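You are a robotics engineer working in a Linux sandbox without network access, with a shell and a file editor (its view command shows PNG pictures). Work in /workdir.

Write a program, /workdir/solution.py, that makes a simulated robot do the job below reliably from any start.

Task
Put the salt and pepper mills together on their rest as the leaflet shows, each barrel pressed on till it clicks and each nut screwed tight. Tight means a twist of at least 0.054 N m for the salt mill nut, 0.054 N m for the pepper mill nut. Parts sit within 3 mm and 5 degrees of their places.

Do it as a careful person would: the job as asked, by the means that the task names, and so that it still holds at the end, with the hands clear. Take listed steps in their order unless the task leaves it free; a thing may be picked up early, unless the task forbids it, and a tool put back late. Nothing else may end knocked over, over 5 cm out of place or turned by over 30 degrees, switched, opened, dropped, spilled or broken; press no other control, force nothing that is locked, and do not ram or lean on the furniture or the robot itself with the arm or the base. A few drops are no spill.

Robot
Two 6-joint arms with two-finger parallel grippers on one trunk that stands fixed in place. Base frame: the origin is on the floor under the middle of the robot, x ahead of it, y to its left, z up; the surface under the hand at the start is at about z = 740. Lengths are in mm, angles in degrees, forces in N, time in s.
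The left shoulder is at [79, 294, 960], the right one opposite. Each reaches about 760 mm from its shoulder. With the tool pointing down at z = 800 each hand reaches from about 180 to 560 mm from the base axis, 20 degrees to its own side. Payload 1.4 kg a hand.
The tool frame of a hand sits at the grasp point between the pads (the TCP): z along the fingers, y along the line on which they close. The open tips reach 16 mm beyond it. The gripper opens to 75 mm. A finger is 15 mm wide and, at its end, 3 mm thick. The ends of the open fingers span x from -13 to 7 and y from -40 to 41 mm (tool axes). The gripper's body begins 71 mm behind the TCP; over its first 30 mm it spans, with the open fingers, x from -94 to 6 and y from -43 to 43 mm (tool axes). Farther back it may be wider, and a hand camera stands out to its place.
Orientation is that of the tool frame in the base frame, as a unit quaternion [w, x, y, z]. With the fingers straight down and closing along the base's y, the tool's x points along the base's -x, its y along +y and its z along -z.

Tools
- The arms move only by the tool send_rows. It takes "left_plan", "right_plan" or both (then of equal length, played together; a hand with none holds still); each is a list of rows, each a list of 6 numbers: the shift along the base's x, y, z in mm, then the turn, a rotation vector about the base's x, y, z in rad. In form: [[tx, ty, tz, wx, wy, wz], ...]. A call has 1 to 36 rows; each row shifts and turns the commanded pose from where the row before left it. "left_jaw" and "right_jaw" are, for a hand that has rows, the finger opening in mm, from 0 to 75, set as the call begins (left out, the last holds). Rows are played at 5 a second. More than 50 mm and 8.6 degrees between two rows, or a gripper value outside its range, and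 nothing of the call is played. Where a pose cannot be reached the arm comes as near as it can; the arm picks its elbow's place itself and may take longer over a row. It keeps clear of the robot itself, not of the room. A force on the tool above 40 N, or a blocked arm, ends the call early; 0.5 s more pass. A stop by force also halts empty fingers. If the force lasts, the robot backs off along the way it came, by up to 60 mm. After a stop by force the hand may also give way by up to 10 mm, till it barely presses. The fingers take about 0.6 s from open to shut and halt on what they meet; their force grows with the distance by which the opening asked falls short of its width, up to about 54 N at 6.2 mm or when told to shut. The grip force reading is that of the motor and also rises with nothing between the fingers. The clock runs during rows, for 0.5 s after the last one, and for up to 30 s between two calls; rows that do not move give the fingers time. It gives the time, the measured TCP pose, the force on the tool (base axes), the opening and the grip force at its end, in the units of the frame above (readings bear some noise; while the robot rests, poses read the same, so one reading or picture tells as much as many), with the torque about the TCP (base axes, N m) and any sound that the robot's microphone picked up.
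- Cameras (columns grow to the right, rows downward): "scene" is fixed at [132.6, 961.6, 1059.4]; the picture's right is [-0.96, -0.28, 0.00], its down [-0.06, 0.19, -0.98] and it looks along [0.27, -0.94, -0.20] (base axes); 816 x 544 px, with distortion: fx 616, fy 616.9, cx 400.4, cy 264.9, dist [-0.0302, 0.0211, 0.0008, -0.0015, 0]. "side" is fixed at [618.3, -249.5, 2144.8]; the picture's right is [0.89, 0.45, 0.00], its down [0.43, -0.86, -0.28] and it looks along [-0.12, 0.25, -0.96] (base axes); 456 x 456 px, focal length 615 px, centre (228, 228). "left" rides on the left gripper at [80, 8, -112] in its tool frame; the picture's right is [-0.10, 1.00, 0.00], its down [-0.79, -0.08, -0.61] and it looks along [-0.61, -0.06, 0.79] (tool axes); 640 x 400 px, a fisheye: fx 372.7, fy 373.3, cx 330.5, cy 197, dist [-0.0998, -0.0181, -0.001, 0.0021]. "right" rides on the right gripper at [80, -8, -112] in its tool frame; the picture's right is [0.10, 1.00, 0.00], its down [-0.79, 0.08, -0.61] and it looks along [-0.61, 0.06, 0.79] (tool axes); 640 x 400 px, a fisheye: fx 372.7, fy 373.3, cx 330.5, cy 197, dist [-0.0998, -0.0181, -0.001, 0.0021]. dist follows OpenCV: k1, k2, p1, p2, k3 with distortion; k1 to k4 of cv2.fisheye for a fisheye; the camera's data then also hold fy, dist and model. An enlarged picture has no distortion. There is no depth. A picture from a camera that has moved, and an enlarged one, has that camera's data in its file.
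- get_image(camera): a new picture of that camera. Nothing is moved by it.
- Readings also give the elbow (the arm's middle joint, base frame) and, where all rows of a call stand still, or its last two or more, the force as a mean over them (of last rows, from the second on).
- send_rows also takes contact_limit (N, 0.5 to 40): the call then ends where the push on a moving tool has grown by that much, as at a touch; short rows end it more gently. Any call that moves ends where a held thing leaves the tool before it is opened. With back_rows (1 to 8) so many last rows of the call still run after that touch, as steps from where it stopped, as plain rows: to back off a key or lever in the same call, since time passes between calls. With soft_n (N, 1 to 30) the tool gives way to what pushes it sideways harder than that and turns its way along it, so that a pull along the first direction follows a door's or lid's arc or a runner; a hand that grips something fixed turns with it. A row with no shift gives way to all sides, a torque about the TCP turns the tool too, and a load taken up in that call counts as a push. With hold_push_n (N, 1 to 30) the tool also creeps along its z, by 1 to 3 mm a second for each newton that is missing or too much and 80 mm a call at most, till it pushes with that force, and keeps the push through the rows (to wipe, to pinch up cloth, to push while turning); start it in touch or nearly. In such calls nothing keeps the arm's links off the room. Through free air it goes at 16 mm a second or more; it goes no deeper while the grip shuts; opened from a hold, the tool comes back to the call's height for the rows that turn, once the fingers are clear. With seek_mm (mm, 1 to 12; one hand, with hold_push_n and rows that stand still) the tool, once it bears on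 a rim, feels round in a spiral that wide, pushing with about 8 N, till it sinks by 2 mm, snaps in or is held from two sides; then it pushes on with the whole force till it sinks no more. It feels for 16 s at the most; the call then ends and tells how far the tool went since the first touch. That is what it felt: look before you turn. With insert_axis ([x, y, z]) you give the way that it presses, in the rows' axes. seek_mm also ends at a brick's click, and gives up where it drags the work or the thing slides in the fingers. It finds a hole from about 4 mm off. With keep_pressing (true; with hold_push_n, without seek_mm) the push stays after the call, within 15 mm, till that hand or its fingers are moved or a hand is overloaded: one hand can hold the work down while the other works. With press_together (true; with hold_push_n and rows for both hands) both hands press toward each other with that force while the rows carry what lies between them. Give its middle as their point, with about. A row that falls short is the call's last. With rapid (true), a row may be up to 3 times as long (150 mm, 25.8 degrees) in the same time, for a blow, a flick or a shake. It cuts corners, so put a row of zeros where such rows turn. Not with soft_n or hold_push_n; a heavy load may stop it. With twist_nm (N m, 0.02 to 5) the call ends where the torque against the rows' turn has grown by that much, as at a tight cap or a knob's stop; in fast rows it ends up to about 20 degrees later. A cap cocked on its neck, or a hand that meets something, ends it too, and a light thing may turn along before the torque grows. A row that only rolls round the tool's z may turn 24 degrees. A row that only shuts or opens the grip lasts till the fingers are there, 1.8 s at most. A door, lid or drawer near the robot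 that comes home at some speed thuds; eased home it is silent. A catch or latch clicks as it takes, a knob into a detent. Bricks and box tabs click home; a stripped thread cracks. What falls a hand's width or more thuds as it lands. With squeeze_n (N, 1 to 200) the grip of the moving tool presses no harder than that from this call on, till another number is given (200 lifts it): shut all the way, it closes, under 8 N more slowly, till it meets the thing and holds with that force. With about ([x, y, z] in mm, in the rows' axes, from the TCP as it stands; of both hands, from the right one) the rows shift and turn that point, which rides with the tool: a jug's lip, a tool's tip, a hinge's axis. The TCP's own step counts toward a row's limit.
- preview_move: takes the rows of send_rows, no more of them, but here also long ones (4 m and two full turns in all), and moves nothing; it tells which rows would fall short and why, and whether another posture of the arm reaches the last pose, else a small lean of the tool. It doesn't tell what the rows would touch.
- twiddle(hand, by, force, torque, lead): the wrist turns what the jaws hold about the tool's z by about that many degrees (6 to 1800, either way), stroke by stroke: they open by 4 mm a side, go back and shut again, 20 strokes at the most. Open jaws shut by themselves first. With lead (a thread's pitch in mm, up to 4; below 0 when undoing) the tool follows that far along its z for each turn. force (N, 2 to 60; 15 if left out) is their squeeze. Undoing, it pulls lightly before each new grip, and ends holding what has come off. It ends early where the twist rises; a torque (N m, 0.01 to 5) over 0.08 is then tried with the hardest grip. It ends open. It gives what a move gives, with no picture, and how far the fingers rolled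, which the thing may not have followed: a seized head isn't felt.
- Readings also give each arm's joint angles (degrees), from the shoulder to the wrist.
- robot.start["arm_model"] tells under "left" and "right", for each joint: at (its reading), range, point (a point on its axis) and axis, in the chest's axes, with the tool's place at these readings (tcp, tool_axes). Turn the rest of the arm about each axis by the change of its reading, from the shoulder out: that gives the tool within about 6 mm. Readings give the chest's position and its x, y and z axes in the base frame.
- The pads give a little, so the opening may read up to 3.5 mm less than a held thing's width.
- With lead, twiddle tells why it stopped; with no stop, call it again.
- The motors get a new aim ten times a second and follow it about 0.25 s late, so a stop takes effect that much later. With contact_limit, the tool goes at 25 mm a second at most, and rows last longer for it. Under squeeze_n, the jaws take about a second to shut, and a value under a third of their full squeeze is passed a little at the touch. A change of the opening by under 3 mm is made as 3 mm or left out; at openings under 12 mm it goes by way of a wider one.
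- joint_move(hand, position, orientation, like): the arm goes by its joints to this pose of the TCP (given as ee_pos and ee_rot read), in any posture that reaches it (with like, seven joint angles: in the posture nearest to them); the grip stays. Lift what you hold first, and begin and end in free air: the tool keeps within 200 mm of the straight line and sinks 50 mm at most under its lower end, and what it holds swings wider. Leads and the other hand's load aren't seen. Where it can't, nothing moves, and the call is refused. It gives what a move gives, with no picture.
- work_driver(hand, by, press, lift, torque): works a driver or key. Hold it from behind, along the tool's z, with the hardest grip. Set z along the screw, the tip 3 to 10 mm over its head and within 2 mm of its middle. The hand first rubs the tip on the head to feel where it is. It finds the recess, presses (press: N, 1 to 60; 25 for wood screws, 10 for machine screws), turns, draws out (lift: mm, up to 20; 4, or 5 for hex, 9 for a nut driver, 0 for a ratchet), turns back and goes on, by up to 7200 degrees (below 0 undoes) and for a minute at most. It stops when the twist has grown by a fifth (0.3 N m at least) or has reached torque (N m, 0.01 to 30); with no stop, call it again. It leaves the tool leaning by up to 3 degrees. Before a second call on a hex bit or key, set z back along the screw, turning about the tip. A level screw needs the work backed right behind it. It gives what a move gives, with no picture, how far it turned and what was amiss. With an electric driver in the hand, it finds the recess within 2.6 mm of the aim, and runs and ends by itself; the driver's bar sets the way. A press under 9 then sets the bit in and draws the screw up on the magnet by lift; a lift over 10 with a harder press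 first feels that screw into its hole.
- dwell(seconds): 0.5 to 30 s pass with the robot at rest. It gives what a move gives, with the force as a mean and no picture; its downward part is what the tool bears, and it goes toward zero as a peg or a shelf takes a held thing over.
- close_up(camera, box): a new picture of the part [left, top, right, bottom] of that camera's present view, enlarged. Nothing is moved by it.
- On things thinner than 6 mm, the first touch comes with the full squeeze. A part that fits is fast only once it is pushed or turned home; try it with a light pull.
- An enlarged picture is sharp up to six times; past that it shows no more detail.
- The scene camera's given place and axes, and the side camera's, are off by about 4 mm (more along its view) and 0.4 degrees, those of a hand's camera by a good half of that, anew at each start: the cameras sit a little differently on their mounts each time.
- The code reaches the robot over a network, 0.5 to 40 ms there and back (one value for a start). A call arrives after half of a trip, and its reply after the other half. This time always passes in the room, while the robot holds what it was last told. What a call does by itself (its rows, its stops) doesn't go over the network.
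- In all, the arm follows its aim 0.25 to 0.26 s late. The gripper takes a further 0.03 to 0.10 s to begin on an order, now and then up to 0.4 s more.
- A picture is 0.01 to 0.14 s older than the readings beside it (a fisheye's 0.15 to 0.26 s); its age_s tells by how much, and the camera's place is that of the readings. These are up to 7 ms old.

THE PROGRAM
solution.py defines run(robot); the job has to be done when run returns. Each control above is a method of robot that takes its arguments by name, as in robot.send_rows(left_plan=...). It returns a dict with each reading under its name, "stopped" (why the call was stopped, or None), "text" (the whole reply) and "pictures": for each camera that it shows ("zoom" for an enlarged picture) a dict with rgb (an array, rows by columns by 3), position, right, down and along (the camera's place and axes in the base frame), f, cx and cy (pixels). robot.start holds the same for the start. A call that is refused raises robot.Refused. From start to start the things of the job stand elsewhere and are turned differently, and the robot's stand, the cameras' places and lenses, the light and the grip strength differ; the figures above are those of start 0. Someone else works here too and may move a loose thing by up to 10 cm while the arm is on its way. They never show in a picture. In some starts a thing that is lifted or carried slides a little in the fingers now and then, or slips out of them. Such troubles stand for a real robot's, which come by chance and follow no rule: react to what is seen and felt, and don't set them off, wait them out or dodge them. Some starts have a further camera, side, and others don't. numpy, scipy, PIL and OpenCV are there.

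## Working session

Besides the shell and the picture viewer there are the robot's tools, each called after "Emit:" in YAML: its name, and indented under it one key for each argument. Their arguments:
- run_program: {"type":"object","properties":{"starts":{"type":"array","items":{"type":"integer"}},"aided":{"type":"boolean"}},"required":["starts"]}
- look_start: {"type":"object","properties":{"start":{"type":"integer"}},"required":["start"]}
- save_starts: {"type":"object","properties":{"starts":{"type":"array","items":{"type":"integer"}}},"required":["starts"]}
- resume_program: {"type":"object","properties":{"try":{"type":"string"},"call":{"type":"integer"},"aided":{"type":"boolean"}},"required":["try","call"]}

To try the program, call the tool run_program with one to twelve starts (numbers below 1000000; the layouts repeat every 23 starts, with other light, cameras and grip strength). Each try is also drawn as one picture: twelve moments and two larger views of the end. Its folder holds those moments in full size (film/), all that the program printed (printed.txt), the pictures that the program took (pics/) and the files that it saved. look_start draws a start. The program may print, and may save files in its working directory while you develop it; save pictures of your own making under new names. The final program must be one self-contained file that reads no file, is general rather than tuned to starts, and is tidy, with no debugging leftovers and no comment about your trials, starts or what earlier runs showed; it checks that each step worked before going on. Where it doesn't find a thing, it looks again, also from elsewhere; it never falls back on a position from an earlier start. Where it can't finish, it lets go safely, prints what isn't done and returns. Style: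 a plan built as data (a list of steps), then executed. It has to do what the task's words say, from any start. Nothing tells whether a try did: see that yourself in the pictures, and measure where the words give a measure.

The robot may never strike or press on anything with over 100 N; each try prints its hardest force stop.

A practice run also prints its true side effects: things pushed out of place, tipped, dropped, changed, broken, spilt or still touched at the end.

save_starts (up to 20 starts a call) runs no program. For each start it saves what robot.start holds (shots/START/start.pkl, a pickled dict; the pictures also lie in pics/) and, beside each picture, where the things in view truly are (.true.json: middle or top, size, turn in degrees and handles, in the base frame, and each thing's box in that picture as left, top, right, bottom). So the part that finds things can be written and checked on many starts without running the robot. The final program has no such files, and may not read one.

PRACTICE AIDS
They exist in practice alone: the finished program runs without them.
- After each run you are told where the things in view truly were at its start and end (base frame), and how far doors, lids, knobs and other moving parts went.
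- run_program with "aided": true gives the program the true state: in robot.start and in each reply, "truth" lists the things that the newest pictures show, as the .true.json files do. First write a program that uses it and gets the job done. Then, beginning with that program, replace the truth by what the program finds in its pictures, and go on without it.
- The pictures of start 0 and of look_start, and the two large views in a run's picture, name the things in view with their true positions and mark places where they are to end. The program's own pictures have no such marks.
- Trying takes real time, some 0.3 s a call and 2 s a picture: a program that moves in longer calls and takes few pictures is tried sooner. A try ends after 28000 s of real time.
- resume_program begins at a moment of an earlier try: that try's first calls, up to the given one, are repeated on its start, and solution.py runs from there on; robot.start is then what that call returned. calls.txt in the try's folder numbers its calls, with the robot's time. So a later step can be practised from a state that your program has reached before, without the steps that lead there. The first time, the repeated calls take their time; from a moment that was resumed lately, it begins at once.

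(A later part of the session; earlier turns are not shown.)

```bash
cd /workdir; cat m/g_planner.py m/e_arm.py
```

```text
from f_scene import *


# ---------------------------------------------------------------- choosing grasps, places and paths

# Grasps by the lean of the hand and its bearing. The last leans hold the part with the very tips, to reach farther.
USUAL_LEANS, FAR_LEANS = np.r_[-150:151:6, 45:64:6], np.r_[45:61:1.5]
PITCHES, BEARINGS = np.meshgrid(np.r_[USUAL_LEANS, FAR_LEANS] * DEG, np.arange(36) * 10 * DEG, indexing='ij')
SHALLOW = np.repeat([0, 3.5], [len(USUAL_LEANS), len(FAR_LEANS)])[:, None]
GRASPS = tool_turn(BEARINGS, PITCHES) @ shift(*-GRIP_POINT) @ shift(z=-SHALLOW)
TURNS = spin(2, BEARINGS[0])
BODY_HULLS = [PALM_HULL, Hull(box_corners((-75, -30, -190), (-13, 30, -101))), Hull(box_corners((-20, -14, -136), (72, 14, -114)))]
CAMERA_CORNERS = box_corners((-13, -13, -23), (13, 13, 2))
LINK_BALLS = ((2, (-60, 0, 130), 32), (2, (-60, 0, 190), 30), (3, (0, 0, 0), 38), (3, (-55, 0, 74), 40), (3, (0, 0, 74), 38))
SHELF_FRONT, SHELF_TOP = 172, 900
BARE = 0.035
DETOUR = 7.0

BARREL_GRIP, SIDE_GRIP, BACK_OFF = 79, 12, 55

# A place for a part: its pose, the motions that the hand also makes there, the things that the fingers
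# may come close to, and what the rest of the way costs for each of the TURNS of the part.
Place = namedtuple('Place', 'pose motions beside onward')


def grasps(kind):
    """The poses of a hand that holds the part, in the part's axes."""
    return shift(z=np.where(np.abs(PITCHES) < 91 * DEG, *PARTS[kind].grips)) @ GRASPS


def short_of(value, wanted, scale):
    return (np.maximum(wanted - value, 0) / scale) ** 2


def cheapest(turned_costs, place):
    return (turned_costs + place.onward[:, None, None, None]).min(0)


def skins(things):
    return np.concatenate([np.empty((0, 3))] + [carry(thing.pose, thing.shape.skin) for thing in things])


def link_balls(arm, q):
    frames = links(arm.side, q)
    return [(carry(arm.hand.stand() @ frames[k], np.array([centre], float)), radius) for k, centre, radius in LINK_BALLS]


def hand_corners(arm, opening):
    """The corners of the fingers, and those of the rest of the hand."""
    finger = np.concatenate([hull.corners for hull in FINGER_HULLS]) + [0, opening / 2, 0]
    body = [hull.corners for hull in BODY_HULLS] + [carry(arm.camera.local, CAMERA_CORNERS)]
    return np.r_[finger, finger * [1, -1, 1]], np.concatenate(body)


def wires(hulls, step):
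    """Points on the lines between the corners of each hull, one for each cell of this size."""
    lines = [polyline(ends, step / 3).points for corners in hulls for ends in itertools.combinations(corners, 2)]
    points = np.concatenate([*hulls, *lines])
    return points[np.unique(np.round(points / step), axis=0, return_index=True)[1]]


FINGER_WIRES = wires([hull.corners * [1, sign, 1] + [0, 30 * sign, 0] for hull in FINGER_HULLS for sign in (1, -1)], 14)
BODY_WIRES = wires([hull.corners for hull in BODY_HULLS], 20)
BALL = unit(np.delete(grid(*[[-1, 0, 1]] * 3), 13, axis=0))


def gaps(arm, T, q, opening, points, off_fingers=True):
    """For each pose, the least distance from the arm to the points; off_fingers marks those that count for the fingers."""
    local = carry(inverse(T), points)
    near = ((local - [-10, 0, -85]) ** 2).sum(-1) < 150 ** 2
    X = local[near]
    beside = np.c_[X[:, 0], np.abs(X[:, 1]) - opening / 2, X[:, 2]]
    to_fingers = np.where(np.broadcast_to(off_fingers, near.shape)[near], np.minimum(*(hull.distance(beside) for hull in FINGER_HULLS)), 99)
    to_body = [hull.distance(X) for hull in BODY_HULLS + [Hull(carry(arm.camera.local, CAMERA_CORNERS))]]
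    gap = np.full(near.shape, 50.0)
    gap[near] = np.min([to_fingers] + to_body, axis=0)
    gap, high = gap.min(1, initial=50), points[points[:, 2] > TABLE + 45]
    for centres, radius in link_balls(arm, q):
        gap = np.minimum(gap, cdist(centres[:, 0], high).min(1, initial=999) - radius)
    return gap


class Planner:
    def __init__(self, scene, arms):
        self.scene, self.arms = scene, arms
        self.floor, self.span = 920.0, (-450.0, 450.0)
        self.strangers = np.empty((0, 3))
        self.latest, self.shunned = [], []

    def shun_latest(self):
        """Makes postures like that of the latest route's end dearer, since they led to trouble."""
        self.shunned += self.latest

    def take_stock(self):
        """Opens the space over the table once all parts are found, and notes what else stands there."""
        known, busy = skins(self.scene.things), self.scene.busy
        busy[cdist(TABLE_CELLS[:, :2], known[:, :2]).min(1) < 28] = 0
        cells = TABLE_CELLS[np.isfinite(busy) & (busy > BARE) & (TABLE_CELLS[:, :2] % 20 == 0).all(1)]
        self.strangers = np.concatenate([cells + height * UP for height in (20, 60)])
        self.floor, self.span = TABLE, (min(-450, known[:, 1].min() - 70), max(450, known[:, 1].max() + 70))

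    def obstacles(self, arm, now=False):
        """The things, and points on the other arm: where it is now, or else where it will be."""
        other = next(other for other in self.arms if other is not arm)
        T = other.hand.pose if now or other.held else other.station
        points = [carry(T, np.r_[FINGER_WIRES, BODY_WIRES, carry(other.camera.local, CAMERA_CORNERS)])]
        points += [centre + radius * BALL for centre, radius in link_balls(other, other.hand.readings_for(T)[0])]
        return [thing for thing in self.scene.things if thing is not arm.held], np.concatenate(points)

    def clearance(self, arm, T, q, opening, beside=(), absent=(), now=False):
        """For each pose, the least distance to any thing, the table or the limits of the free space."""
        things, other_arm = self.obstacles(arm, now)
        far = np.r_[skins(thing for thing in things if thing not in [*beside, *absent]), other_arm]
        points = np.r_[far, skins(thing for thing in things if thing in beside and thing not in absent)]
        gap = gaps(arm, T, q, opening, points, np.arange(len(points)) < len(far))
        fingers, body = (carry(T, corners) for corners in hand_corners(arm, opening))
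        x, y, z = np.moveaxis(np.concatenate([fingers + 7 * UP, body], 1), -1, 0)
        limits = [z - self.floor, np.maximum(x - SHELF_FRONT, z - SHELF_TOP), y - self.span[0], self.span[1] - y]
        return np.minimum(gap, np.min(limits, axis=(0, 2)))

    def strain(self, arm, T, opening, beside=(), absent=(), sight=None):
        """A cost for each pose of the hand, infinite where it cannot go; sight is a point that it should see."""
        q, room = arm.hand.readings_for(T)
        cost = np.full(len(T), np.inf)
        able = np.flatnonzero((room > 2 * DEG) & (carry(T, np.concatenate(hand_corners(arm, opening)))[..., 2].min(1) > self.floor - 5))
        if not len(able):
            return cost
        gap = self.clearance(arm, T[able], q[able], opening, beside, absent)
        able, gap = able[gap > 1.5], gap[gap > 1.5]
        T, q = T[able], q[able]
        cost[able] = short_of(room[able], 12 * DEG, 5 * DEG) + short_of(gap, 16, 4.5) + (q[:, 5] / 2.2) ** 2 + (q[:, 4] - np.pi / 2) ** 2
        cost[able] += 2 * (gaps(arm, T, q, opening, self.strangers, False) < 8)
        for posture in (posture for other, posture in self.shunned if other is arm):
            cost[able] += 4 * np.exp(-((q - posture) ** 2).sum(1) / (28 * DEG) ** 2)
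        if sight is not None:
            things, other_arm = self.obstacles(arm)
            points = np.r_[skins(thing for thing in things if thing not in [*beside, *absent]), other_arm]
            eyes = (T @ arm.camera.local)[:, :3, 3]
            for part in (0.2, 0.4, 0.55, 0.7, 0.82):
                cost[able] += 1.4 * (cdist(eyes + part * (sight - eyes), points).min(1, initial=99) < 15)
        return cost

    def strain_at(self, arm, part, place, T):
        """The cost of each pose of a hand that takes the part from the place or brings it there."""
        opening = min(75, PARTS[part.kind].width + 14)
        cost = self.strain(arm, T, opening, [part, *place.beside], [part], carry(place.pose, part.shape.centre[None])[0])
        for motion in place.motions:
            able = np.isfinite(cost)
            cost[able] = np.maximum(cost[able], self.strain(arm, motion @ T[able], opening, [part, *place.beside], [part]))
        return cost + ((np.arccos(np.clip(-T[:, 2, 2], -1, 1)) - 20 * DEG) / (35 * DEG)) ** 2

    def grasp_costs(self, part, place):
        """The cost of each grasp by each arm, with the part at the place."""
        T = (place.pose @ grasps(part.kind)).reshape(-1, 4, 4)
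        costs = np.full((2, len(T)), np.inf)
        sound = np.isfinite(self.grasp_faults(part)).ravel()
        costs[:, sound] = [self.strain_at(arm, part, place, T[sound]) for arm in self.arms]
        return costs.reshape(2, *PITCHES.shape)

    @staticmethod
    def grasp_faults(part):
        """The cost of each grasp as such: the part has to stay off the palm and in sight, and its lugs off the pads."""
        held = inverse(grasps(part.kind)[:, 0])
        gap = np.min([hull.distance(carry(held, part.shape.skin)).min(1) for hull in BODY_HULLS], axis=0)
        bottom = held[:, :3, 3] - camera_mount('left')[:3, 3]
        cost = np.where(gap > 5, short_of(np.arctan2(-bottom[:, 0], bottom[:, 2]), 14 * DEG, 4 * DEG), np.inf)[:, None] + 2 * SHALLOW + 0 * BEARINGS
        if part.kind == 'ring':
            aside = np.abs(wrap(BEARINGS, np.pi))
            cost = cost + np.where(aside < 45 * DEG, (aside / (35 * DEG)) ** 2, 2 * DETOUR)
        return cost

    def free_places(self, part):
        """Places on the bare table where the part can be set down on its way."""
        others = skins(thing for thing in self.scene.things if thing is not part)
        taken = np.r_[others, TABLE_CELLS[self.scene.busy > BARE]]
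        room = cKDTree(taken[:, :2]).query(TABLE_CELLS[:, :2])[0]
        upright, places = part.kind != 'shaft', []
        lying_down = part.kind in ('shaft', 'barrel') or tilt(part.pose) > 100 * DEG
        for resting in part.shape.restings[:upright] + [T for T in part.shape.restings if lying_down and abs(T[2, 2]) < 0.1]:
            wide = np.hypot(*carry(resting, part.shape.skin)[:, :2].T).max()
            for wish in ((330, 0), (450, 0), (560, 0), (330, 200), (330, -200), (470, 230), (470, -230)):
                merit = np.where(room > wide + 14, 1.5 * np.minimum(room, 80) - np.linalg.norm(TABLE_CELLS[:, :2] - wish, axis=1), -np.inf)
                for bearing in np.array([-45, 0, 45] if tilt(resting) > 0.1 else [0]) * DEG:
                    if np.isfinite(merit.max()):
                        T = shift(*TABLE_CELLS[merit.argmax()]) @ spin(2, bearing) @ resting
                        places.append(Place(T, [shift(z=HOVER)], [], None))
        return places

    def turned_costs(self, part, place):
        """The cost of each grasp by each arm, for each of the TURNS of the part at the place."""
        costs = self.grasp_costs(part, place).astype(np.float32)
        return np.stack([np.roll(costs, -k, axis=-1) for k in range(len(TURNS))])

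    def detours(self, part, goal):
        """The stops where the part may be taken anew, and for each grasp what the way on from it then costs."""
        faults, stops = self.grasp_faults(part), self.free_places(part)
        onward, tables = cheapest(self.turned_costs(part, goal), goal), [self.turned_costs(part, stop) for stop in stops]
        for _ in range(3):
            stops = [stop._replace(onward=(costs + faults + onward).min((1, 2, 3)) + DETOUR) for stop, costs in zip(stops, tables)]
            onward = np.min([onward] + [cheapest(costs, stop) for stop, costs in zip(stops, tables)], axis=0)
        return stops, onward

    def plan(self, part, origin, goal):
        """The arm and the grasp for the next leg of the part's way to the goal."""
        first = self.grasp_costs(part, origin) + self.grasp_faults(part)
        total = first + cheapest(self.turned_costs(part, goal), goal)
        if total.min() > DETOUR + 5:
            total = first + self.detours(part, goal)[1]
        if not np.isfinite(total.min()):
            raise Trouble(f'no way is found to bring the {part.kind} to its place')
        which, *grasp = np.unravel_index(total.argmin(), total.shape)
        note('plan', part, self.arms[which], grasp, first[which][tuple(grasp)], total.min())
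        return self.arms[which], grasps(part.kind)[tuple(grasp)]

    def best_turn(self, arm, place):
        """The least cost of going on by way of the place with the part as it sits in the hand, and its pose there."""
        part = arm.held
        poses = place.pose @ TURNS @ spin(2, -part.key)
        costs, able = place.onward.astype(float), np.isfinite(place.onward)
        if able.any():
            costs[able] += self.strain_at(arm, part, place, poses[able] @ inverse(part.local))
        return costs.min(), place, poses[costs.argmin()]

    def choose_place(self, arm, goal):
        """Where the held part goes next, to the goal or to a stop, and its pose there."""
        options = [self.best_turn(arm, goal)]
        if options[0][0] > DETOUR + 5:
            options += [self.best_turn(arm, stop) for stop in self.detours(arm.held, goal)[0]]
        cost, place, T = min(options, key=lambda option: option[0])
        note('place', cost, place is goal, T[:3, 3])
        if not np.isfinite(cost):
            raise Trouble(f'the {arm.held.kind} cannot be brought anywhere as it is held')
        return place, T

    def presser(self, barrel, upright, beside):
        """The arm and the grasp, by the barrel's top, that give way least when they push it down."""
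        options = shift(z=BARREL_GRIP) @ tool_turn(*grid(BEARINGS[0], np.arange(-6, 55, 6) * DEG).T)
        best = (np.inf, None, None)
        for arm in self.arms:
            places = (upright, barrel.pose, shift(z=HOVER) @ barrel.pose)
            costs = np.max([self.strain(arm, T @ options, 75, beside, sight=barrel.centre) for T in places], axis=0)
            for k in np.flatnonzero(np.isfinite(costs)):
                give = (rises(arm.side, arm.hand.readings_for(upright @ options[k])[0], GRIP_POINT) ** 2 / STIFFNESS).sum()
                best = min(best, (costs[k] + 3 * give, arm, options[k]), key=lambda option: option[0])
        if best[1] is None:
            raise Trouble('no hand reaches the top of the barrel')
        return best[1:]

    def stroke(self, arm, nut, beside):
        """The merit, the first pose and the angle of the longest easy stroke in which the arm turns the nut clockwise."""
        place = Place(shift(*nut.pose[:3, 3]), [shift(z=25)], beside, None)
        usable = np.isfinite(self.grasp_faults(nut)[:, 0]) & (np.abs(PITCHES[:, 0] - 15 * DEG) < 40 * DEG) & (SHALLOW[:, 0] == 0)
        T = place.pose @ grasps('nut')[usable]
        costs = self.strain_at(arm, nut, place, T.reshape(-1, 4, 4)).reshape(T.shape[:2]) + self.grasp_faults(nut)[usable]
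        steps = np.arange(24)
        merits = (steps[:, None, None] - 2 * np.maximum.accumulate([np.roll(costs, k, axis=-1) for k in steps]))[4:]
        count, *grasp = np.unravel_index(merits.argmax(), merits.shape)
        return merits.max(), T[tuple(grasp)], (count + 4) * 10 * DEG

    def side_grips(self, arm, head, beside):
        """The easiest poses, with their costs, in which the arm holds the head from the side."""
        yaws, pitches = np.meshgrid(BEARINGS[0, ::2], np.arange(60, 103, 6) * DEG, indexing='ij')
        T = shift(*head.pose[:3, 3] + SIDE_GRIP * UP) @ tool_turn(yaws, pitches) @ shift(*-GRIP_POINT)
        costs = np.maximum(*(self.strain(arm, T.reshape(-1, 4, 4) @ shift(z=-back), 75, beside) for back in (0, BACK_OFF)))
        costs = costs.reshape(yaws.shape) + ((pitches - 92 * DEG) / (18 * DEG)) ** 2
        options = [(costs[k].min(), T[k, costs[k].argmin()]) for k in np.argsort(costs.min(1))[:5]]
        return [option for option in options if np.isfinite(option[0])]

    def two_hands(self, head, nut, beside):
        """The arm that holds the head, with its pose, and the arm that turns the nut, with its first pose and its stroke."""
        options = []
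        for holder, turner in (self.arms, self.arms[::-1]):
            for cost, holder.station in self.side_grips(holder, head, beside):
                merit, T, angle = self.stroke(turner, nut, beside)
                options.append((merit - 2 * cost, holder, holder.station, turner, T, angle))
            holder.station = parking(holder.side)
        merit, *choice = max(options, key=lambda option: option[0], default=[-np.inf])
        if not np.isfinite(merit):
            raise Hopeless('the hands cannot hold the head and turn the nut together')
        note('stroke', choice, merit)
        return choice

    def vantage(self, arm, point, distance, yaw, pitch, across=None):
        """The cost and the pose of a hand whose camera sees the point from about this distance and direction.

        With across, another camera's line of sight, it looks across that line rather than along the yaw.
        """
        options = grid(np.arange(-125, 126, 12.5) * DEG, np.arange(-18, 55, 8) * DEG, distance + np.array([0, 50, 110, 180]))
        ahead = arm.camera.local[:3, 3] + options[:, 2:] * [-np.sin(23 * DEG), 0, np.cos(23 * DEG)]
        T = shift(*point) @ tool_turn(options[:, 0], options[:, 1]) @ shift(*-ahead.T)
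        cost = (((options - [yaw, pitch, distance]) / [25 * DEG if across is None else np.pi, 15 * DEG, 70]) ** 2).sum(1)
        if across is not None:
            cost += (unit(point - (T @ arm.camera.local)[:, :3, 3]) @ unit(across) / 0.35) ** 2
        cost += self.strain(arm, T, 75, sight=point)
        able = np.isfinite(cost)
        if able.any():
            cost[able] += short_of(self.clearance(arm, T[able], arm.hand.readings_for(T[able])[0], 75), 30 if across is None else 48, 8)
        return cost.min(), T[cost.argmin()]

    @staticmethod
    def way_up(arm, T, level, back):
        """Joint angles that draw the hand back along its fingers and raise it to the level, drawing in and leaning no more than it must."""
        q, room = arm.hand.readings_for(T @ shift(z=-back))
        T, corners = (T @ shift(z=-back), [q]) if back and room > 0 else (T, [])
        inward = unit((shoulder(arm.side) - T[:3, 3]) * [1, 1, 0])
        options = grid(np.arange(-40, 241, 20.0), np.arange(0, 51, 10) * DEG)
        options = options[np.argsort(np.abs(options[:, 0]) + 150 * options[:, 1])]
        poses = shift(*(T[:3, 3] + options[:, :1] * inward).T)
        poses[:, :3, :3] = Rotation.from_rotvec(options[:, 1:] * np.cross(UP, inward)).as_matrix() @ T[:3, :3]
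        for rise in np.linspace(0, level - T[2, 3], max(0, int((level - T[2, 3]) / 45) + 2))[1:] if level > T[2, 3] else []:
            q, room = arm.hand.readings_for(shift(z=rise) @ poses)
            corners.append(q[(room > 4 * DEG).argmax()])
        return corners

    def route(self, arm, goal, opening):
        """The corners of a joint path to the goal that keeps well clear of everything."""
        options, self.latest = [], [(arm, arm.hand.readings_for(goal)[0])]
        for level, back in [(830, 0), (890, 0), *itertools.product((0, 945, 1000, 1055), (0, 30, 100))]:
            corners = [*self.way_up(arm, arm.hand.pose, level, back), *self.way_up(arm, goal, level, back)[::-1], arm.joints(goal)]
            q = np.r_[[arm.hand.q], paced(arm.side, np.array([arm.hand.q, *corners]), 14)]
            bends = np.linspace(arm.hand.bend(q[0]), arm.hand.bend(q[-1]), len(q))
            T = arm.hand.stand() @ forward(arm.side, q + bends)
            gap = self.clearance(arm, T, q, opening, now=True)
            if arm.held:
                things, other_arm = self.obstacles(arm, now=True)
                held, shape = T @ arm.held.local, arm.held.shape
                gap = np.minimum(gap, shape.distance(carry(inverse(held), np.r_[skins(things), other_arm])).min(1))
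                gap = np.minimum(gap, carry(held, shape.skin)[..., 2].min(1) - TABLE)
            ends = [gap[k] + 0.3 * np.linalg.norm(T[:, :3, 3] - T[k, :3, 3], axis=1) for k in (0, -1)]
            shortfall = (np.minimum(np.minimum(*ends), 28) - gap).max()
            if gap.min() > min(3, gap[0] - 2.5, gap[-1] - 2.5):
                crossing = (gaps(arm, T, q, opening, self.strangers) < 20).mean()
                options.append((len(q) / 25 + (max(shortfall, 0) / 5) ** 2 + 8 * crossing, corners))
        if not options:
            raise NoPath(f'no free path is found for the {arm.side} arm')
        return min(options, key=lambda option: option[0])[1]
from d_belief import *


# ---------------------------------------------------------------- one arm: its moves and its pictures

GRIP_POINT = np.array([-1.0, 0, 8])
WIDE_BOX = [180, 0, 480, 300]


def parking(side):
    return shift(250, -370 * SIDES[side], 990) @ tool_turn(0, 0)


def paced(side, corners, pace):
    """Rows of joint angles along a path through the corners; they start and end gently."""
    dense = np.concatenate([np.linspace(a, b, 12, endpoint=False) for a, b in itertools.pairwise(corners)] + [corners[-1:]])
    T = forward(side, dense)
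    moves = np.linalg.norm(np.diff(T[:, :3, 3], axis=0), axis=1)
    turns = Rotation.from_matrix(T[1:, :3, :3] @ np.swapaxes(T[:-1, :3, :3], 1, 2)).magnitude()
    along = np.r_[0, np.cumsum(np.maximum(moves, 330 * np.maximum(turns, np.abs(np.diff(dense, axis=0)).max(1))) + 1e-6)]
    count = int(along[-1] / pace) + 3
    speeds = np.minimum(np.minimum(np.arange(1, count + 1), np.arange(count, 0, -1) - 0.4), 3)
    marks = np.cumsum(speeds) / speeds.sum() * along[-1]
    return np.array([np.interp(marks, along, joint) for joint in dense.T]).T


class Arm:
    """An arm is sent to its aim (joint angles) plus a trim, which makes up for its sag and friction.

    Its station is the pose in which it waits while the other arm works.
    """

    def __init__(self, robot, belief, side):
        self.robot, self.side, self.reply = robot, side, robot.start
        self.hand = Hand(belief, side, joint_readings(side, robot.start))
        self.aim, self.trim, self.sent = self.hand.q, np.zeros(6), forward(side, self.hand.q)
        self.lens = robot.start['pictures'][side]
        mount = camera_mount(side)
        mount[:3, 3] = carry(inverse(self.sent), self.lens['position'][None])[0]
        self.camera = Frame(belief, self.hand, mount, spread(2.3, 2.3, 2.3, 0.3, 0.3, 0.3))
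        self.held, self.jaw, self.clicked = None, 75.0, False
        self.station, self.stationed = parking(side), False

    @property
    def opening(self):
        return self.reply[f'{self.side}_opening']

    @property
    def wrench(self):
        force = self.reply.get(f'{self.side}_mean force', self.reply[f'{self.side}_force'])
        return np.r_[force, 1000 * np.array(self.reply[f'{self.side}_moment'])]

    def play(self, path, jaw=None, **options):
        """Plays joint angles, one row each, and takes in the readings."""
        if jaw is not None:
            self.jaw = options[f'{self.side}_jaw'] = float(np.clip(jaw, 0, 75))
        for part in np.array_split(np.array(path), (len(path) + 35) // 36):
            poses = [self.sent, *forward(self.side, part + self.trim)]
            rows = [step_between(a, b).round(6).tolist() for a, b in itertools.pairwise(poses)]
            try:
                self.reply = self.robot.send_rows(**{f'{self.side}_plan': rows}, **options)
            except self.robot.Refused as refusal:
                raise Trouble(f'a move of the {self.side} arm was refused: {refusal}') from refusal
            self.aim, self.sent, self.station, self.stationed = part[-1], poses[-1], parking(self.side), False
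            self.clicked |= bool(re.search('heard.*(click|snap)', self.reply['text']))
            q = joint_readings(self.side, self.reply)
            short = 'out of reach' in self.reply['text'] and np.linalg.norm((forward(self.side, q) - self.sent)[:3, 3]) > 8
            if self.reply['stopped'] or short:
                self.hand.follow([q])
                self.aim, self.sent = q - self.trim, forward(self.side, q)
                raise Trouble(f'the {self.side} arm was stopped: {self.reply["stopped"] or "out of reach"}')
            self.hand.follow(part - part[-1] + q)

    def hold(self, rows, **options):
        self.play([self.aim] * rows, **options)

    def relax(self):
        """Takes all push off the hand where it is."""
        self.move([self.hand.q], 20, still=0)

    def has(self, part):
        """Whether the fingers are as far apart as they are round this part."""
        width = PARTS[part.kind].width
        return max(width - 8, 2.5) < self.opening < width + 3

    def rebase(self, part=0.8, wanted=None):
        """Trims by a part of the lag behind the aim, or behind the wanted angles; the next move makes up for it."""
        trim = np.clip(self.trim + part * ((self.aim if wanted is None else wanted) - self.hand.q), -2 * DEG, 2 * DEG)
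        self.trim, self.aim = trim, self.aim + self.trim - trim

    def reaches(self, T):
        return self.hand.readings_for(T)[1] > 2 * DEG

    def joints(self, T, push=0.0, point=GRIP_POINT):
        """The joint angles to ask for so that the hand has the pose while it pushes straight down at the point."""
        q, room = self.hand.readings_for(T)
        if room < 0:
            raise Trouble(f'a pose is beyond the reach of the {self.side} arm')
        return q - push * rises(self.side, q, point) / STIFFNESS if push else q

    def move(self, corners, pace=32, still=2, **options):
        """Goes through the corners. Pictures are a little late, so the last rows stand still."""
        self.play([*paced(self.side, np.array([self.aim, *corners]), pace), *[corners[-1]] * still], **options)

    def glide(self, T, pace=12, **options):
        """Moves the hand along a straight line."""
        start = self.hand.pose
        count = int(np.linalg.norm(T[:3, 3] - start[:3, 3]) / 15) + 1
        self.move([self.joints(between(start, T, (k + 1) / count)) for k in range(count)], pace, 1, **options)

    def miss(self, T, point=GRIP_POINT):
        """How far a point of the hand is from where the pose would put it."""
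        return (carry(self.hand.pose, point[None]) - carry(T, point[None]))[0]

    def settle(self, T, point=GRIP_POINT, tolerance=1.1):
        """Works the hand onto a pose in free air, against the friction of its joints."""
        for _ in range(5):
            if np.linalg.norm(self.miss(T, point)) < tolerance:
                return
            self.rebase()
            self.play([self.joints(T)])

    def picture(self, points=None):
        """An enlarged picture that holds the points, or a wide one. An outstretched arm is slow to come to rest."""
        if self.hand.q[2] < 36 * DEG:
            self.hold(2)
        box = WIDE_BOX
        if points is not None:
            seen = carry(inverse(self.camera.pose), points)
            flat = np.clip(seen[:, :2] / np.maximum(seen[:, 2:], 10), (-0.9, -0.6), (0.9, 0.4))
            half = max(0.55 * np.ptp(flat, axis=0).max(), 50 / max(seen[:, 2].mean(), 100), 0.15)
            middle = (flat.min(0) + flat.max(0)) / 2
            middle[1] = max(middle[1], half - 0.62)
            lens = self.lens
            K = np.array([[lens['f'], 0, lens['cx']], [0, lens['fy'], lens['cy']], [0, 0, 1]])
            corners = cv2.fisheye.distortPoints((middle + half * grid([-1, 1], [-1, 1]))[None], K, lens['dist'])[0]
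            box = [corners[:2, 0].mean(), corners[::2, 1].mean(), corners[2:, 0].mean(), corners[1::2, 1].mean()]
            box = np.clip(np.round(box), 0, [640, 400] * 2).astype(int).tolist()
        return View(self.robot.close_up(camera=self.side, box=box)['pictures']['zoom'])
```

```bash
cd /workdir; cat m/f_scene.py m/d_belief.py
```

```text
from e_arm import *


# ---------------------------------------------------------------- the things on the table

TEMPLATES = {kind: Template(shape) for kind, shape in SHAPES.items() if kind != 'fingers'}
TABLE_CELLS = grid(np.arange(180, 840, 10.0), np.arange(-640, 641, 10.0), [TABLE])
KEY_STEP = 0.5 * DEG
COUNTS = {'holder': 1, **{kind: 2 for kind in PARTS}}
USUAL_RESTINGS = [(kind, SHAPES[kind].restings[kind == 'barrel']) for kind in COUNTS if kind != 'shaft']
LIKELY = {'rest': 0.6, 'holder': 0.62, 'barrel': 0.5}
Sighting = namedtuple('Sighting', 'kind pose support evidence')


def lying(T, shift_mm, turn_deg):
    """The covariance, in its own axes, of a thing that rests on the table in about this pose."""
    level = inverse(T) @ shift(*T[:3, 3])
    turn_deg *= 1 if tilt(T) > 0.1 else 0.5
    return turned(level, spread(shift_mm, shift_mm, 0.2, 0.15, 0.15, turn_deg))


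class Thing(Frame):
    """A thing with its pose. Its doubt is how it may have been displaced since it was last seen."""

    def __init__(self, belief):
        super().__init__(belief, None, np.eye(4), np.zeros((6, 6)))
        self.tones = []

    def become(self, kind, parent, local, covariance, doubt):
        self.kind, self.shape, self.doubt = kind, SHAPES[kind], doubt
        self.reset(parent, local, covariance)
        self.votes = np.zeros(round((self.shape.key_period or KEY_STEP) / KEY_STEP))
        self.supports, self.key_felt = [], False

    @property
    def key(self):
        """The angle of its slots, lugs or square in its own axes."""
        return self.votes.argmax() * KEY_STEP

    def feel_key(self, direction):
        """Takes in that a flat of the thing faces in this direction."""
        x, y, _ = direction @ self.pose[:3, :3]
        self.votes = 1.0 * (np.arange(len(self.votes)) == round(np.arctan2(y, x) / KEY_STEP) % len(self.votes))
        self.key_felt = True

    @property
    def keyed_pose(self):
        return self.pose @ spin(2, self.key)

    @property
    def centre(self):
        return carry(self.pose, self.shape.centre[None])[0]

    @property
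    def corners(self):
        return carry(self.pose, self.shape.corners)

    def edges(self, T):
        return self.shape.edges(inverse(T)[:3, 3], self.key if self.votes.any() else None)


class Scene:
    """All things found so far, and the looking that finds and follows them."""

    def __init__(self, belief, arms):
        self.belief, self.arms = belief, arms
        self.things, self.lost, self.decoys, self.spare = [], [], [], Thing(self.belief)
        self.busy = np.full(len(TABLE_CELLS), np.inf)

    def of_kind(self, kind):
        return [thing for thing in self.things if thing.kind == kind]

    def add(self, kind, parent, local, covariance, doubt):
        """A thing of this kind has been found: one that was lost, or else a new one."""
        thing = next((thing for thing in self.lost if thing.kind == kind), None) or Thing(self.belief)
        if thing in self.lost:
            self.lost.remove(thing)
        thing.become(kind, parent, local, covariance, doubt)
        self.things.append(thing)
        return thing

    def lose(self, thing):
        """The thing is no longer where it was last seen."""
        thing.hang_on(None)
        self.things.remove(thing)
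        self.lost.append(thing)

    def unhidden(self, arm, view, thing):
        """A function that keeps those of a thing's edges that neither a hand nor another thing hides."""
        to_camera = inverse(arm.camera.pose)
        hands = [(other, inverse(to_camera @ other.hand.pose)) for other in self.arms if thing.kind != 'fingers'
                 and (other is arm or np.linalg.norm(other.hand.pose[:3, 3] - thing.centre) < 200)]
        sight = unit(thing.centre - arm.camera.pose[:3, 3])
        others = [(other.shape, inverse(to_camera @ other.pose)) for other in self.things if other is not thing
                  and np.linalg.norm(np.cross(other.centre - thing.centre, sight))
                  < np.linalg.norm(other.shape.corners[-1] - other.shape.centre) + np.linalg.norm(thing.shape.corners[-1] - thing.shape.centre)]

        def keep(T, edges):
            seen = carry(T, edges.points)
            shown = view.holds(view.project(seen))
            for other, back in hands:
                shown &= ~hand_hides(back[:3, 3], carry(back, seen), other.opening, 0.7 if other is arm else 1.2)
            for shape, back in others:
                if shown.any():
                    shown[shown] = ~shape.hides(back[:3, 3], carry(back, seen[shown]))
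            return pick_edges(edges, shown)

        return keep

    def measure(self, arm, view, thing, doubt=0.0, least_shown=0.0):
        """The fit of a thing in the view, or None if too little of it shows."""
        T, H = thing.seen_from(arm.camera)
        if not view.holds(view.project(carry(T, thing.shape.skin))).any():
            return None
        keep, whole = self.unhidden(arm, view, thing), thing.edges(T)
        points = keep(T, whole).points
        if len(points) < max(25, least_shown * len(whole.points)):
            return None
        covariance = H @ self.belief.covariance @ H.T + model_error(T, points) + doubt
        return fit(view, T, covariance, lambda T: keep(T, thing.edges(T)))

    def observe(self, arm, view, thing, least_shown=0.15, doubt=1):
        """Takes in what the view shows of a thing: True if it is there, False if not, None if it cannot tell.

        doubt scales how far from its believed pose the thing is also looked for.
        """
        found = self.measure(arm, view, thing, 0.0, least_shown)
        if found is None:
            return None
        displaced = self.measure(arm, view, thing, doubt ** 2 * thing.doubt) if doubt else None
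        moved = displaced is not None and displaced.support > found.support + (0.07 if found.surprise < 20 else -0.03)
        found = displaced if moved else found
        thing.supports.append(found.support)
        note('observe', arm, view, thing, found, moved)
        if found.support < (0.33 + 0.05 * doubt if moved else 0.28):
            return False
        if moved:
            thing.loosen(doubt ** 2 * thing.doubt)
        softened = np.linalg.inv(np.eye(6) + found.information @ model_error(found.pose, found.points))
        self.belief.update(thing.seen_from(arm.camera)[1], softened @ found.information, softened @ found.pull)
        if thing.shape.key_period and not thing.key_felt:
            self.read_key(arm, view, thing, found.pose)
        return True

    def read_key(self, arm, view, thing, T):
        """Votes on the angle of a thing's key. An edge counts as much as a turn would move it across itself."""
        keep, eye, votes = self.unhidden(arm, view, thing), inverse(T)[:3, 3], np.zeros(len(thing.votes))
        near, pixels_a_mm = T @ spin(2, np.arange(-6, 6) * KEY_STEP), view.f / T[2, 3]
        for k in range(6, len(votes), 12):
            edges = keep(T, thing.shape.key_edges(eye, k * KEY_STEP))
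            if len(edges.points):
                relief, stroke = view.relief(moved_edges(near, edges))
                way = unit(view.project(carry(near @ spin(2, 0.01), edges.points)) - view.project(carry(near, edges.points)))
                weight = np.linalg.norm(stroke, axis=-1) / pixels_a_mm * (1 - (way * unit(stroke)).sum(-1) ** 2)
                votes[k - 6:k + 6] = (relief * weight).sum(1) / (weight.sum(1) + 10)
        votes = gaussian_filter1d(votes, 1.2, mode='wrap') - gaussian_filter1d(votes, 16, mode='wrap')
        thing.votes = 0.7 * thing.votes + np.maximum(votes, 0) * min(1, pixels_a_mm / 6) ** 2
        note('key', view, thing, T, 100 * votes)

    def read_tone(self, arm, view, thing):
        """Notes how pale the thing is beside its surroundings: white and silver are high, the others low."""
        T = inverse(arm.camera.pose) @ thing.pose
        eye, (radius, bottom, top) = inverse(T)[:3, 3], thing.shape.bands[0]
        wall = join_edges([arc((0, 0, bottom + part * (top - bottom)), 0.85 * radius, 1.0, np.arctan2(eye[1], eye[0]) - 1, 2)
                           for part in (0.4, 0.6, 0.8, 0.95)])
        around = arc((*thing.centre[:2], TABLE), np.ptp(thing.shape.corners[:, 0]) + 5, 2.0)
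        tones = []
        for points in (carry(T, wall.points), carry(inverse(arm.camera.pose), around.points)):
            red, green, blue = np.median(sample(view.image, view.project(points)), axis=0)
            tones.append(np.log(green) - 6 * (red - blue) / (red + blue))
        thing.tones.append(tones[0] - tones[1])

    def look(self, arm, *things, frame=None, doubt=1):
        """Takes a close picture of the things and takes it in; tells for each whether it is there."""
        view = arm.picture(np.concatenate([thing.corners for thing in things]) if frame is None else frame)
        for rest in set(self.of_kind('rest')) - set(things):
            self.observe(arm, view, rest, doubt=min(doubt, 1))
        return [self.observe(arm, view, thing, doubt=doubt) for thing in things]

    def see_fingers(self, arm):
        """Places the camera on its hand by where it sees the open fingers."""
        self.spare.become('fingers', arm.hand, np.eye(4), spread(0.1, 0.1, 0.1, 0.05, 0.05, 0.05), 0.0)
        return self.observe(arm, arm.picture(self.spare.corners), self.spare)

    def sightings(self, arm, view, restings, near=None):
        """What the view seems to show besides the known things, best first."""
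        camera, mount, found = arm.camera.pose, arm.camera.local, []
        cells = grid(*(np.arange(4.0, size, 8) for size in view.size[::-1]))[:, ::-1]
        open_view = ~hand_hides(mount[:3, 3], carry(mount, 300 * view.rays(cells)), arm.opening, 3).reshape(view.size[1] // 8, -1)
        low, high = (TABLE_CELLS[0], TABLE_CELLS[-1]) if near is None else (near - 30, near + 30)

        def spots(step):
            places = grid(np.arange(low[0], high[0], step), np.arange(low[1], high[1], step), [TABLE + 10])
            seen = carry(inverse(camera), places)
            pixels = view.project(seen)
            shown = view.holds(pixels, 10) & (seen[:, 2] < 600)
            columns, rows = (pixels[shown] // 8).astype(int).T
            return places[shown][open_view[rows, columns], :2]

        for kind, resting in restings:
            for score, T in detect(view, camera, open_view, TEMPLATES[kind], resting, spots, 5 if near is None else 2):
                self.spare.become(kind, None, T, lying(T, 1.5, 2), 0.0)
                if score > 0.33 and not self.explained(self.spare.centre, camera[:3, 3]):
                    good = self.measure(arm, view, self.spare, 0.0, 0.65)
                    if good and good.support > 0.36:
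                        length = np.sqrt(len(good.points) * getattr(self.spare.shape, 'step', 2.0))
                        found.append(Sighting(kind, camera @ good.pose, good.support, (good.support - 0.25) * length))
        return sorted(found, key=lambda sighting: -sighting.evidence)

    def explained(self, point, eye):
        """Whether a known thing is at the point or in front of it."""
        ray = point + unit(eye - point) * np.arange(0, 200, 4.0)[:, None]
        return any(thing.shape.distance(carry(inverse(thing.pose), ray)).min() < 2 for thing in self.things + self.decoys)

    def scan(self, arm, restings, least=0.0):
        """Looks from where the arm is for things that lie in one of these ways, and adds those that fit at least so well."""
        view, kinds = arm.picture(), {kind for kind, _ in restings}
        rivals = restings + [usual for usual in USUAL_RESTINGS if usual[0] not in kinds and 'rest' not in kinds]
        for thing in sorted(self.things, key=lambda thing: -len(thing.shape.skin)):
            self.observe(arm, view, thing, 0.6, doubt=int(not thing.shape.round))
        self.map_table(arm, view)
        tried = []
        for hint in self.sightings(arm, view, restings):
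            shape = SHAPES[hint.kind]
            centre = carry(hint.pose, shape.centre[None])[0]
            if hint.support < LIKELY.get(hint.kind, 0.42) or self.explained(centre, arm.camera.pose[:3, 3]) \
                    or any(np.linalg.norm(centre - other) < 15 for other in tried):
                continue
            tried.append(centre)
            close = arm.picture(carry(hint.pose, shape.corners))
            best = self.sightings(arm, close, rivals, centre)
            note('inspect', hint, best, close)
            if best and best[0].kind in kinds and best[0].support > max(least, LIKELY.get(best[0].kind, 0.42)):
                T = self.laid(best[0].kind, best[0].pose)
                thing = self.add(best[0].kind, None, T, lying(T, 6, 3), lying(T, 8, 6))
                self.observe(arm, close, thing)
                if thing.shape.round and not thing.tones:
                    self.read_tone(arm, close, thing)
                elif thing.kind == 'holder':
                    self.find_shafts(arm, thing)
                if least:
                    return

    @staticmethod
    def laid(kind, T):
        """The pose nearest to T in which a thing of this kind rests on the table."""
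        shape = SHAPES[kind]
        resting = min(shape.restings, key=lambda R: abs(tilt(R) - tilt(T)))
        centre = carry(T, shape.centre[None])[0]
        bearing = np.arctan2(T[1, 2], T[0, 2]) if abs(resting[2, 2]) < 0.999 else heading(T @ inverse(resting))
        level = shift(centre[0], centre[1], TABLE) @ spin(2, bearing) @ resting
        return level @ spin(2, heading(inverse(level) @ T))

    def find_shafts(self, arm, holder):
        """Looks into both sockets of the holder."""
        self.things = [thing for thing in self.things if thing.parent is not holder]
        for x in (-32, 32):
            shaft = self.add('shaft', holder, shift(x, 0, 13), spread(0.5, 0.5, 0.3, 1, 1, 0), spread(1, 1, 1, 2, 2, 0))
            view = arm.picture(shaft.corners)
            self.observe(arm, view, shaft)
            self.read_tone(arm, view, shaft)
        for shaft in sorted(self.of_kind('shaft'), key=lambda shaft: np.inf if shaft.parent is not holder else sum(shaft.supports))[:-2]:
            self.things.remove(shaft)

    def map_table(self, arm, view):
        """Keeps, for each cell of the table, the least contrast that any view showed round it."""
        seen, mount = carry(inverse(arm.camera.pose), TABLE_CELLS), arm.camera.local
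        pixels = view.project(seen)
        shown = view.holds(pixels, 12) & (seen[:, 2] < 600) & ~hand_hides(mount[:3, 3], carry(mount, seen), arm.opening, 6)
        contrast = cv2.dilate(cv2.blur(view.contrast, (3, 3)), np.ones((21, 21), np.uint8))
        columns, rows = pixels[shown].astype(int).T
        self.busy[shown] = np.minimum(self.busy[shown], contrast[rows, columns])
from c_vision import *


# ---------------------------------------------------------------- what is believed about arms and things

def spread(x, y, z, roll_deg, pitch_deg, yaw_deg):
    """The covariance of a twist with these standard deviations."""
    return np.diag(np.square([x, y, z, roll_deg * DEG, pitch_deg * DEG, yaw_deg * DEG]))


def turned(T, covariance):
    """A twist's covariance, taken from the frame T to the frame that T is given in."""
    return adjoint(T) @ covariance @ adjoint(T).T


class Belief:
    """A Kalman filter over the errors of the arms, the cameras and the things' poses."""

    def __init__(self):
        self.covariance = np.zeros((0, 0))
        self.members = []

    def enrol(self, member, covariance):
        first = len(self.covariance)
        self.covariance = block_diag(self.covariance, covariance)
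        self.members.append(member)
        return slice(first, len(self.covariance))

    def rows(self, columns):
        return np.eye(len(self.covariance))[columns]

    def replace(self, columns, rows, noise=0.0):
        """The errors in these columns become rows @ (all errors), plus noise."""
        self.covariance[columns] = rows @ self.covariance
        self.covariance[:, columns] = self.covariance @ rows.T
        self.covariance[columns, columns] += noise

    def update(self, H, information, pull):
        """Takes in a measurement of H @ (all errors), given in information form."""
        PH = self.covariance @ H.T
        gain = PH @ np.linalg.inv(np.eye(len(H)) + information @ H @ PH)
        P = self.covariance - gain @ information @ PH.T
        self.covariance = (P + P.T) / 2
        change = gain @ pull
        for member in self.members:
            member.correct(change[member.columns])


class Frame:
    """A pose on a parent frame (None is the room), known up to a small twist in its own axes."""

    def __init__(self, belief, parent, local, covariance):
        self.belief, self.parent, self.local = belief, parent, local
        self.columns = belief.enrol(self, covariance)

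    @property
    def pose(self):
        return self.parent.pose @ self.local if self.parent else self.local

    def sensitivity(self):
        """The twist of this frame that each of the filter's errors causes."""
        own = self.belief.rows(self.columns)
        return own + adjoint(inverse(self.local)) @ self.parent.sensitivity() if self.parent else own

    def seen_from(self, other):
        """The pose in the other frame, and its sensitivity."""
        if other is None:
            return self.pose, self.sensitivity()
        T = inverse(other.pose) @ self.pose
        return T, self.sensitivity() - adjoint(inverse(T)) @ other.sensitivity()

    def correct(self, twist):
        self.local = self.local @ from_twist(twist)

    def reset(self, parent, local, covariance):
        self.parent, self.local = parent, local
        self.belief.replace(self.columns, 0 * self.belief.rows(self.columns), covariance)

    def hang_on(self, parent):
        self.local, rows = self.seen_from(parent)
        self.parent = parent
        self.belief.replace(self.columns, rows)

    def loosen(self, covariance):
        self.belief.covariance[self.columns, self.columns] += covariance

    def confine(self, other, point, axis, value, deviation):
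        """Takes in that a point of this frame has the given coordinate in the other frame."""
        T, rows = self.seen_from(other)
        along = T[axis, :3]
        miss = value - along @ point - T[axis, 3]
        self.belief.update(np.r_[along, np.cross(point, along)][None] @ rows, np.eye(1) / deviation ** 2, [miss / deviation ** 2])


class Hand:
    """Where a hand truly is, given its joint readings.

    The errors are a twist of the arm's stand and, for each joint, an offset, a flex for each N m of load,
    a play, and a drift that takes up the remainder and changes as the arm moves.
    """
    parent = None
    USUAL = np.array([[0, 0, -3, 0, -0.4, 0], [0] * 6, [0, 0.03, 0.05, 0.45, 1, 0.5], [0.13, 0, 0, 0, 0, 0], [0] * 6])
    UNSURE = np.array([[9, 6, 4, 0.5, 0.5, 0.6], [0.3, 0.5, 0.5, 1.7, 1.7, 2.5], [0.01, 0.04, 0.05, 0.3, 0.4, 0.5],
                       [0.05, 0.02, 0.02, 0.03, 0.05, 0.05], [0.07, 0.04, 0.05, 0.12, 0.12, 0.15]])
    UNITS = np.where(np.arange(30).reshape(5, 6) < 3, 1, DEG)

    def __init__(self, belief, side, q):
        self.belief, self.side, self.q = belief, side, q
        self.errors, self.slack = self.USUAL * self.UNITS, np.zeros(6)
        self.columns = belief.enrol(self, np.diag((self.UNSURE * self.UNITS).ravel() ** 2))
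        self.pose = self.at(q)

    def correct(self, change):
        self.errors = self.errors + change.reshape(5, 6)
        self.pose = self.at(self.q)

    def stand(self):
        pivot = shift(*shoulder(self.side))
        return pivot @ from_twist(self.errors[0]) @ inverse(pivot)

    def causes(self, q):
        return np.array([np.ones(6), gravity_torques(self.side, q), -self.slack, np.ones(6)])

    def bend(self, q):
        return (self.errors[1:] * self.causes(q)).sum(0)

    def at(self, q):
        return self.stand() @ forward(self.side, q + self.bend(q))

    def readings_for(self, T):
        """The joint readings at which the hand truly has each pose, and the room that they leave."""
        true, room = joints_for(self.side, inverse(self.stand()) @ T)
        q = true - self.bend(true if true.ndim == 1 else self.q)
        return q, np.minimum(room, np.minimum(q - JOINT_LOW, JOINT_HIGH - q).min(-1))

    def sensitivity(self):
        twists = joint_twists(self.side, self.q + self.bend(self.q))
        blocks = [adjoint(shift(*shoulder(self.side)))] + [twists * cause for cause in self.causes(self.q)]
        return adjoint(inverse(self.pose) @ self.stand()) @ np.hstack(blocks) @ self.belief.rows(self.columns)

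    def follow(self, path):
        """Takes in that the joints went along this path."""
        start = self.q
        for q in path:
            self.slack, self.q = np.clip(self.slack + (q - self.q) / (0.13 * DEG), -1, 1), q
        kept = np.exp(-0.01 - np.linalg.norm(self.q - start) / (25 * DEG))
        self.errors[4] *= kept
        drift = slice(self.columns.stop - 6, self.columns.stop)
        self.belief.replace(drift, kept * self.belief.rows(drift), (1 - kept ** 2) * np.diag((self.UNSURE[4] * DEG) ** 2))
        self.pose = self.at(self.q)


def camera_mount(side):
    m = SIDES[side]
    return shift(79.5, -7.9 * m, -112.5) @ spin(2, -0.1 * m) @ spin(1, -37.7 * DEG) @ spin(2, np.pi / 2)


def joint_readings(side, reply):
    """The joint angles, sharpened by the pose that is read beside them."""
    q = np.delete(reply[f'{side}_joint angles'], 2) * DEG
    rotation = Rotation.from_quat(np.roll(reply[f'{side}_ee_rot'], -1)).as_matrix()
    miss = step_between(forward(side, q), pose(reply[f'{side}_ee_pos'], rotation))
    weights = np.repeat([1 / 0.12, 1 / 0.0008], 3)
    system = np.r_[jacobian(side, q) * weights[:, None], np.eye(6) / 0.0006]
    return q + np.linalg.lstsq(system, np.r_[miss * weights, np.zeros(6)], rcond=None)[0]


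def step_between(A, B):
    """The shift and the turn from A to B, in base axes."""
    return np.r_[B[:3, 3] - A[:3, 3], Rotation.from_matrix(B[:3, :3] @ A[:3, :3].T).as_rotvec()]


def model_error(T, points):
    """How far a fit to these edge samples can be off because the shape is not exact."""
    centre = points.mean(0)
    size = max(4.0, np.sqrt(((points - centre) ** 2).sum(1).mean()))
    depth = (inverse(T)[:3, 3] - centre) * 0.08 / size
    return turned(shift(*centre), block_diag(0.1 ** 2 * np.eye(3) + np.outer(depth, depth), (0.15 / size) ** 2 * np.eye(3)))
```

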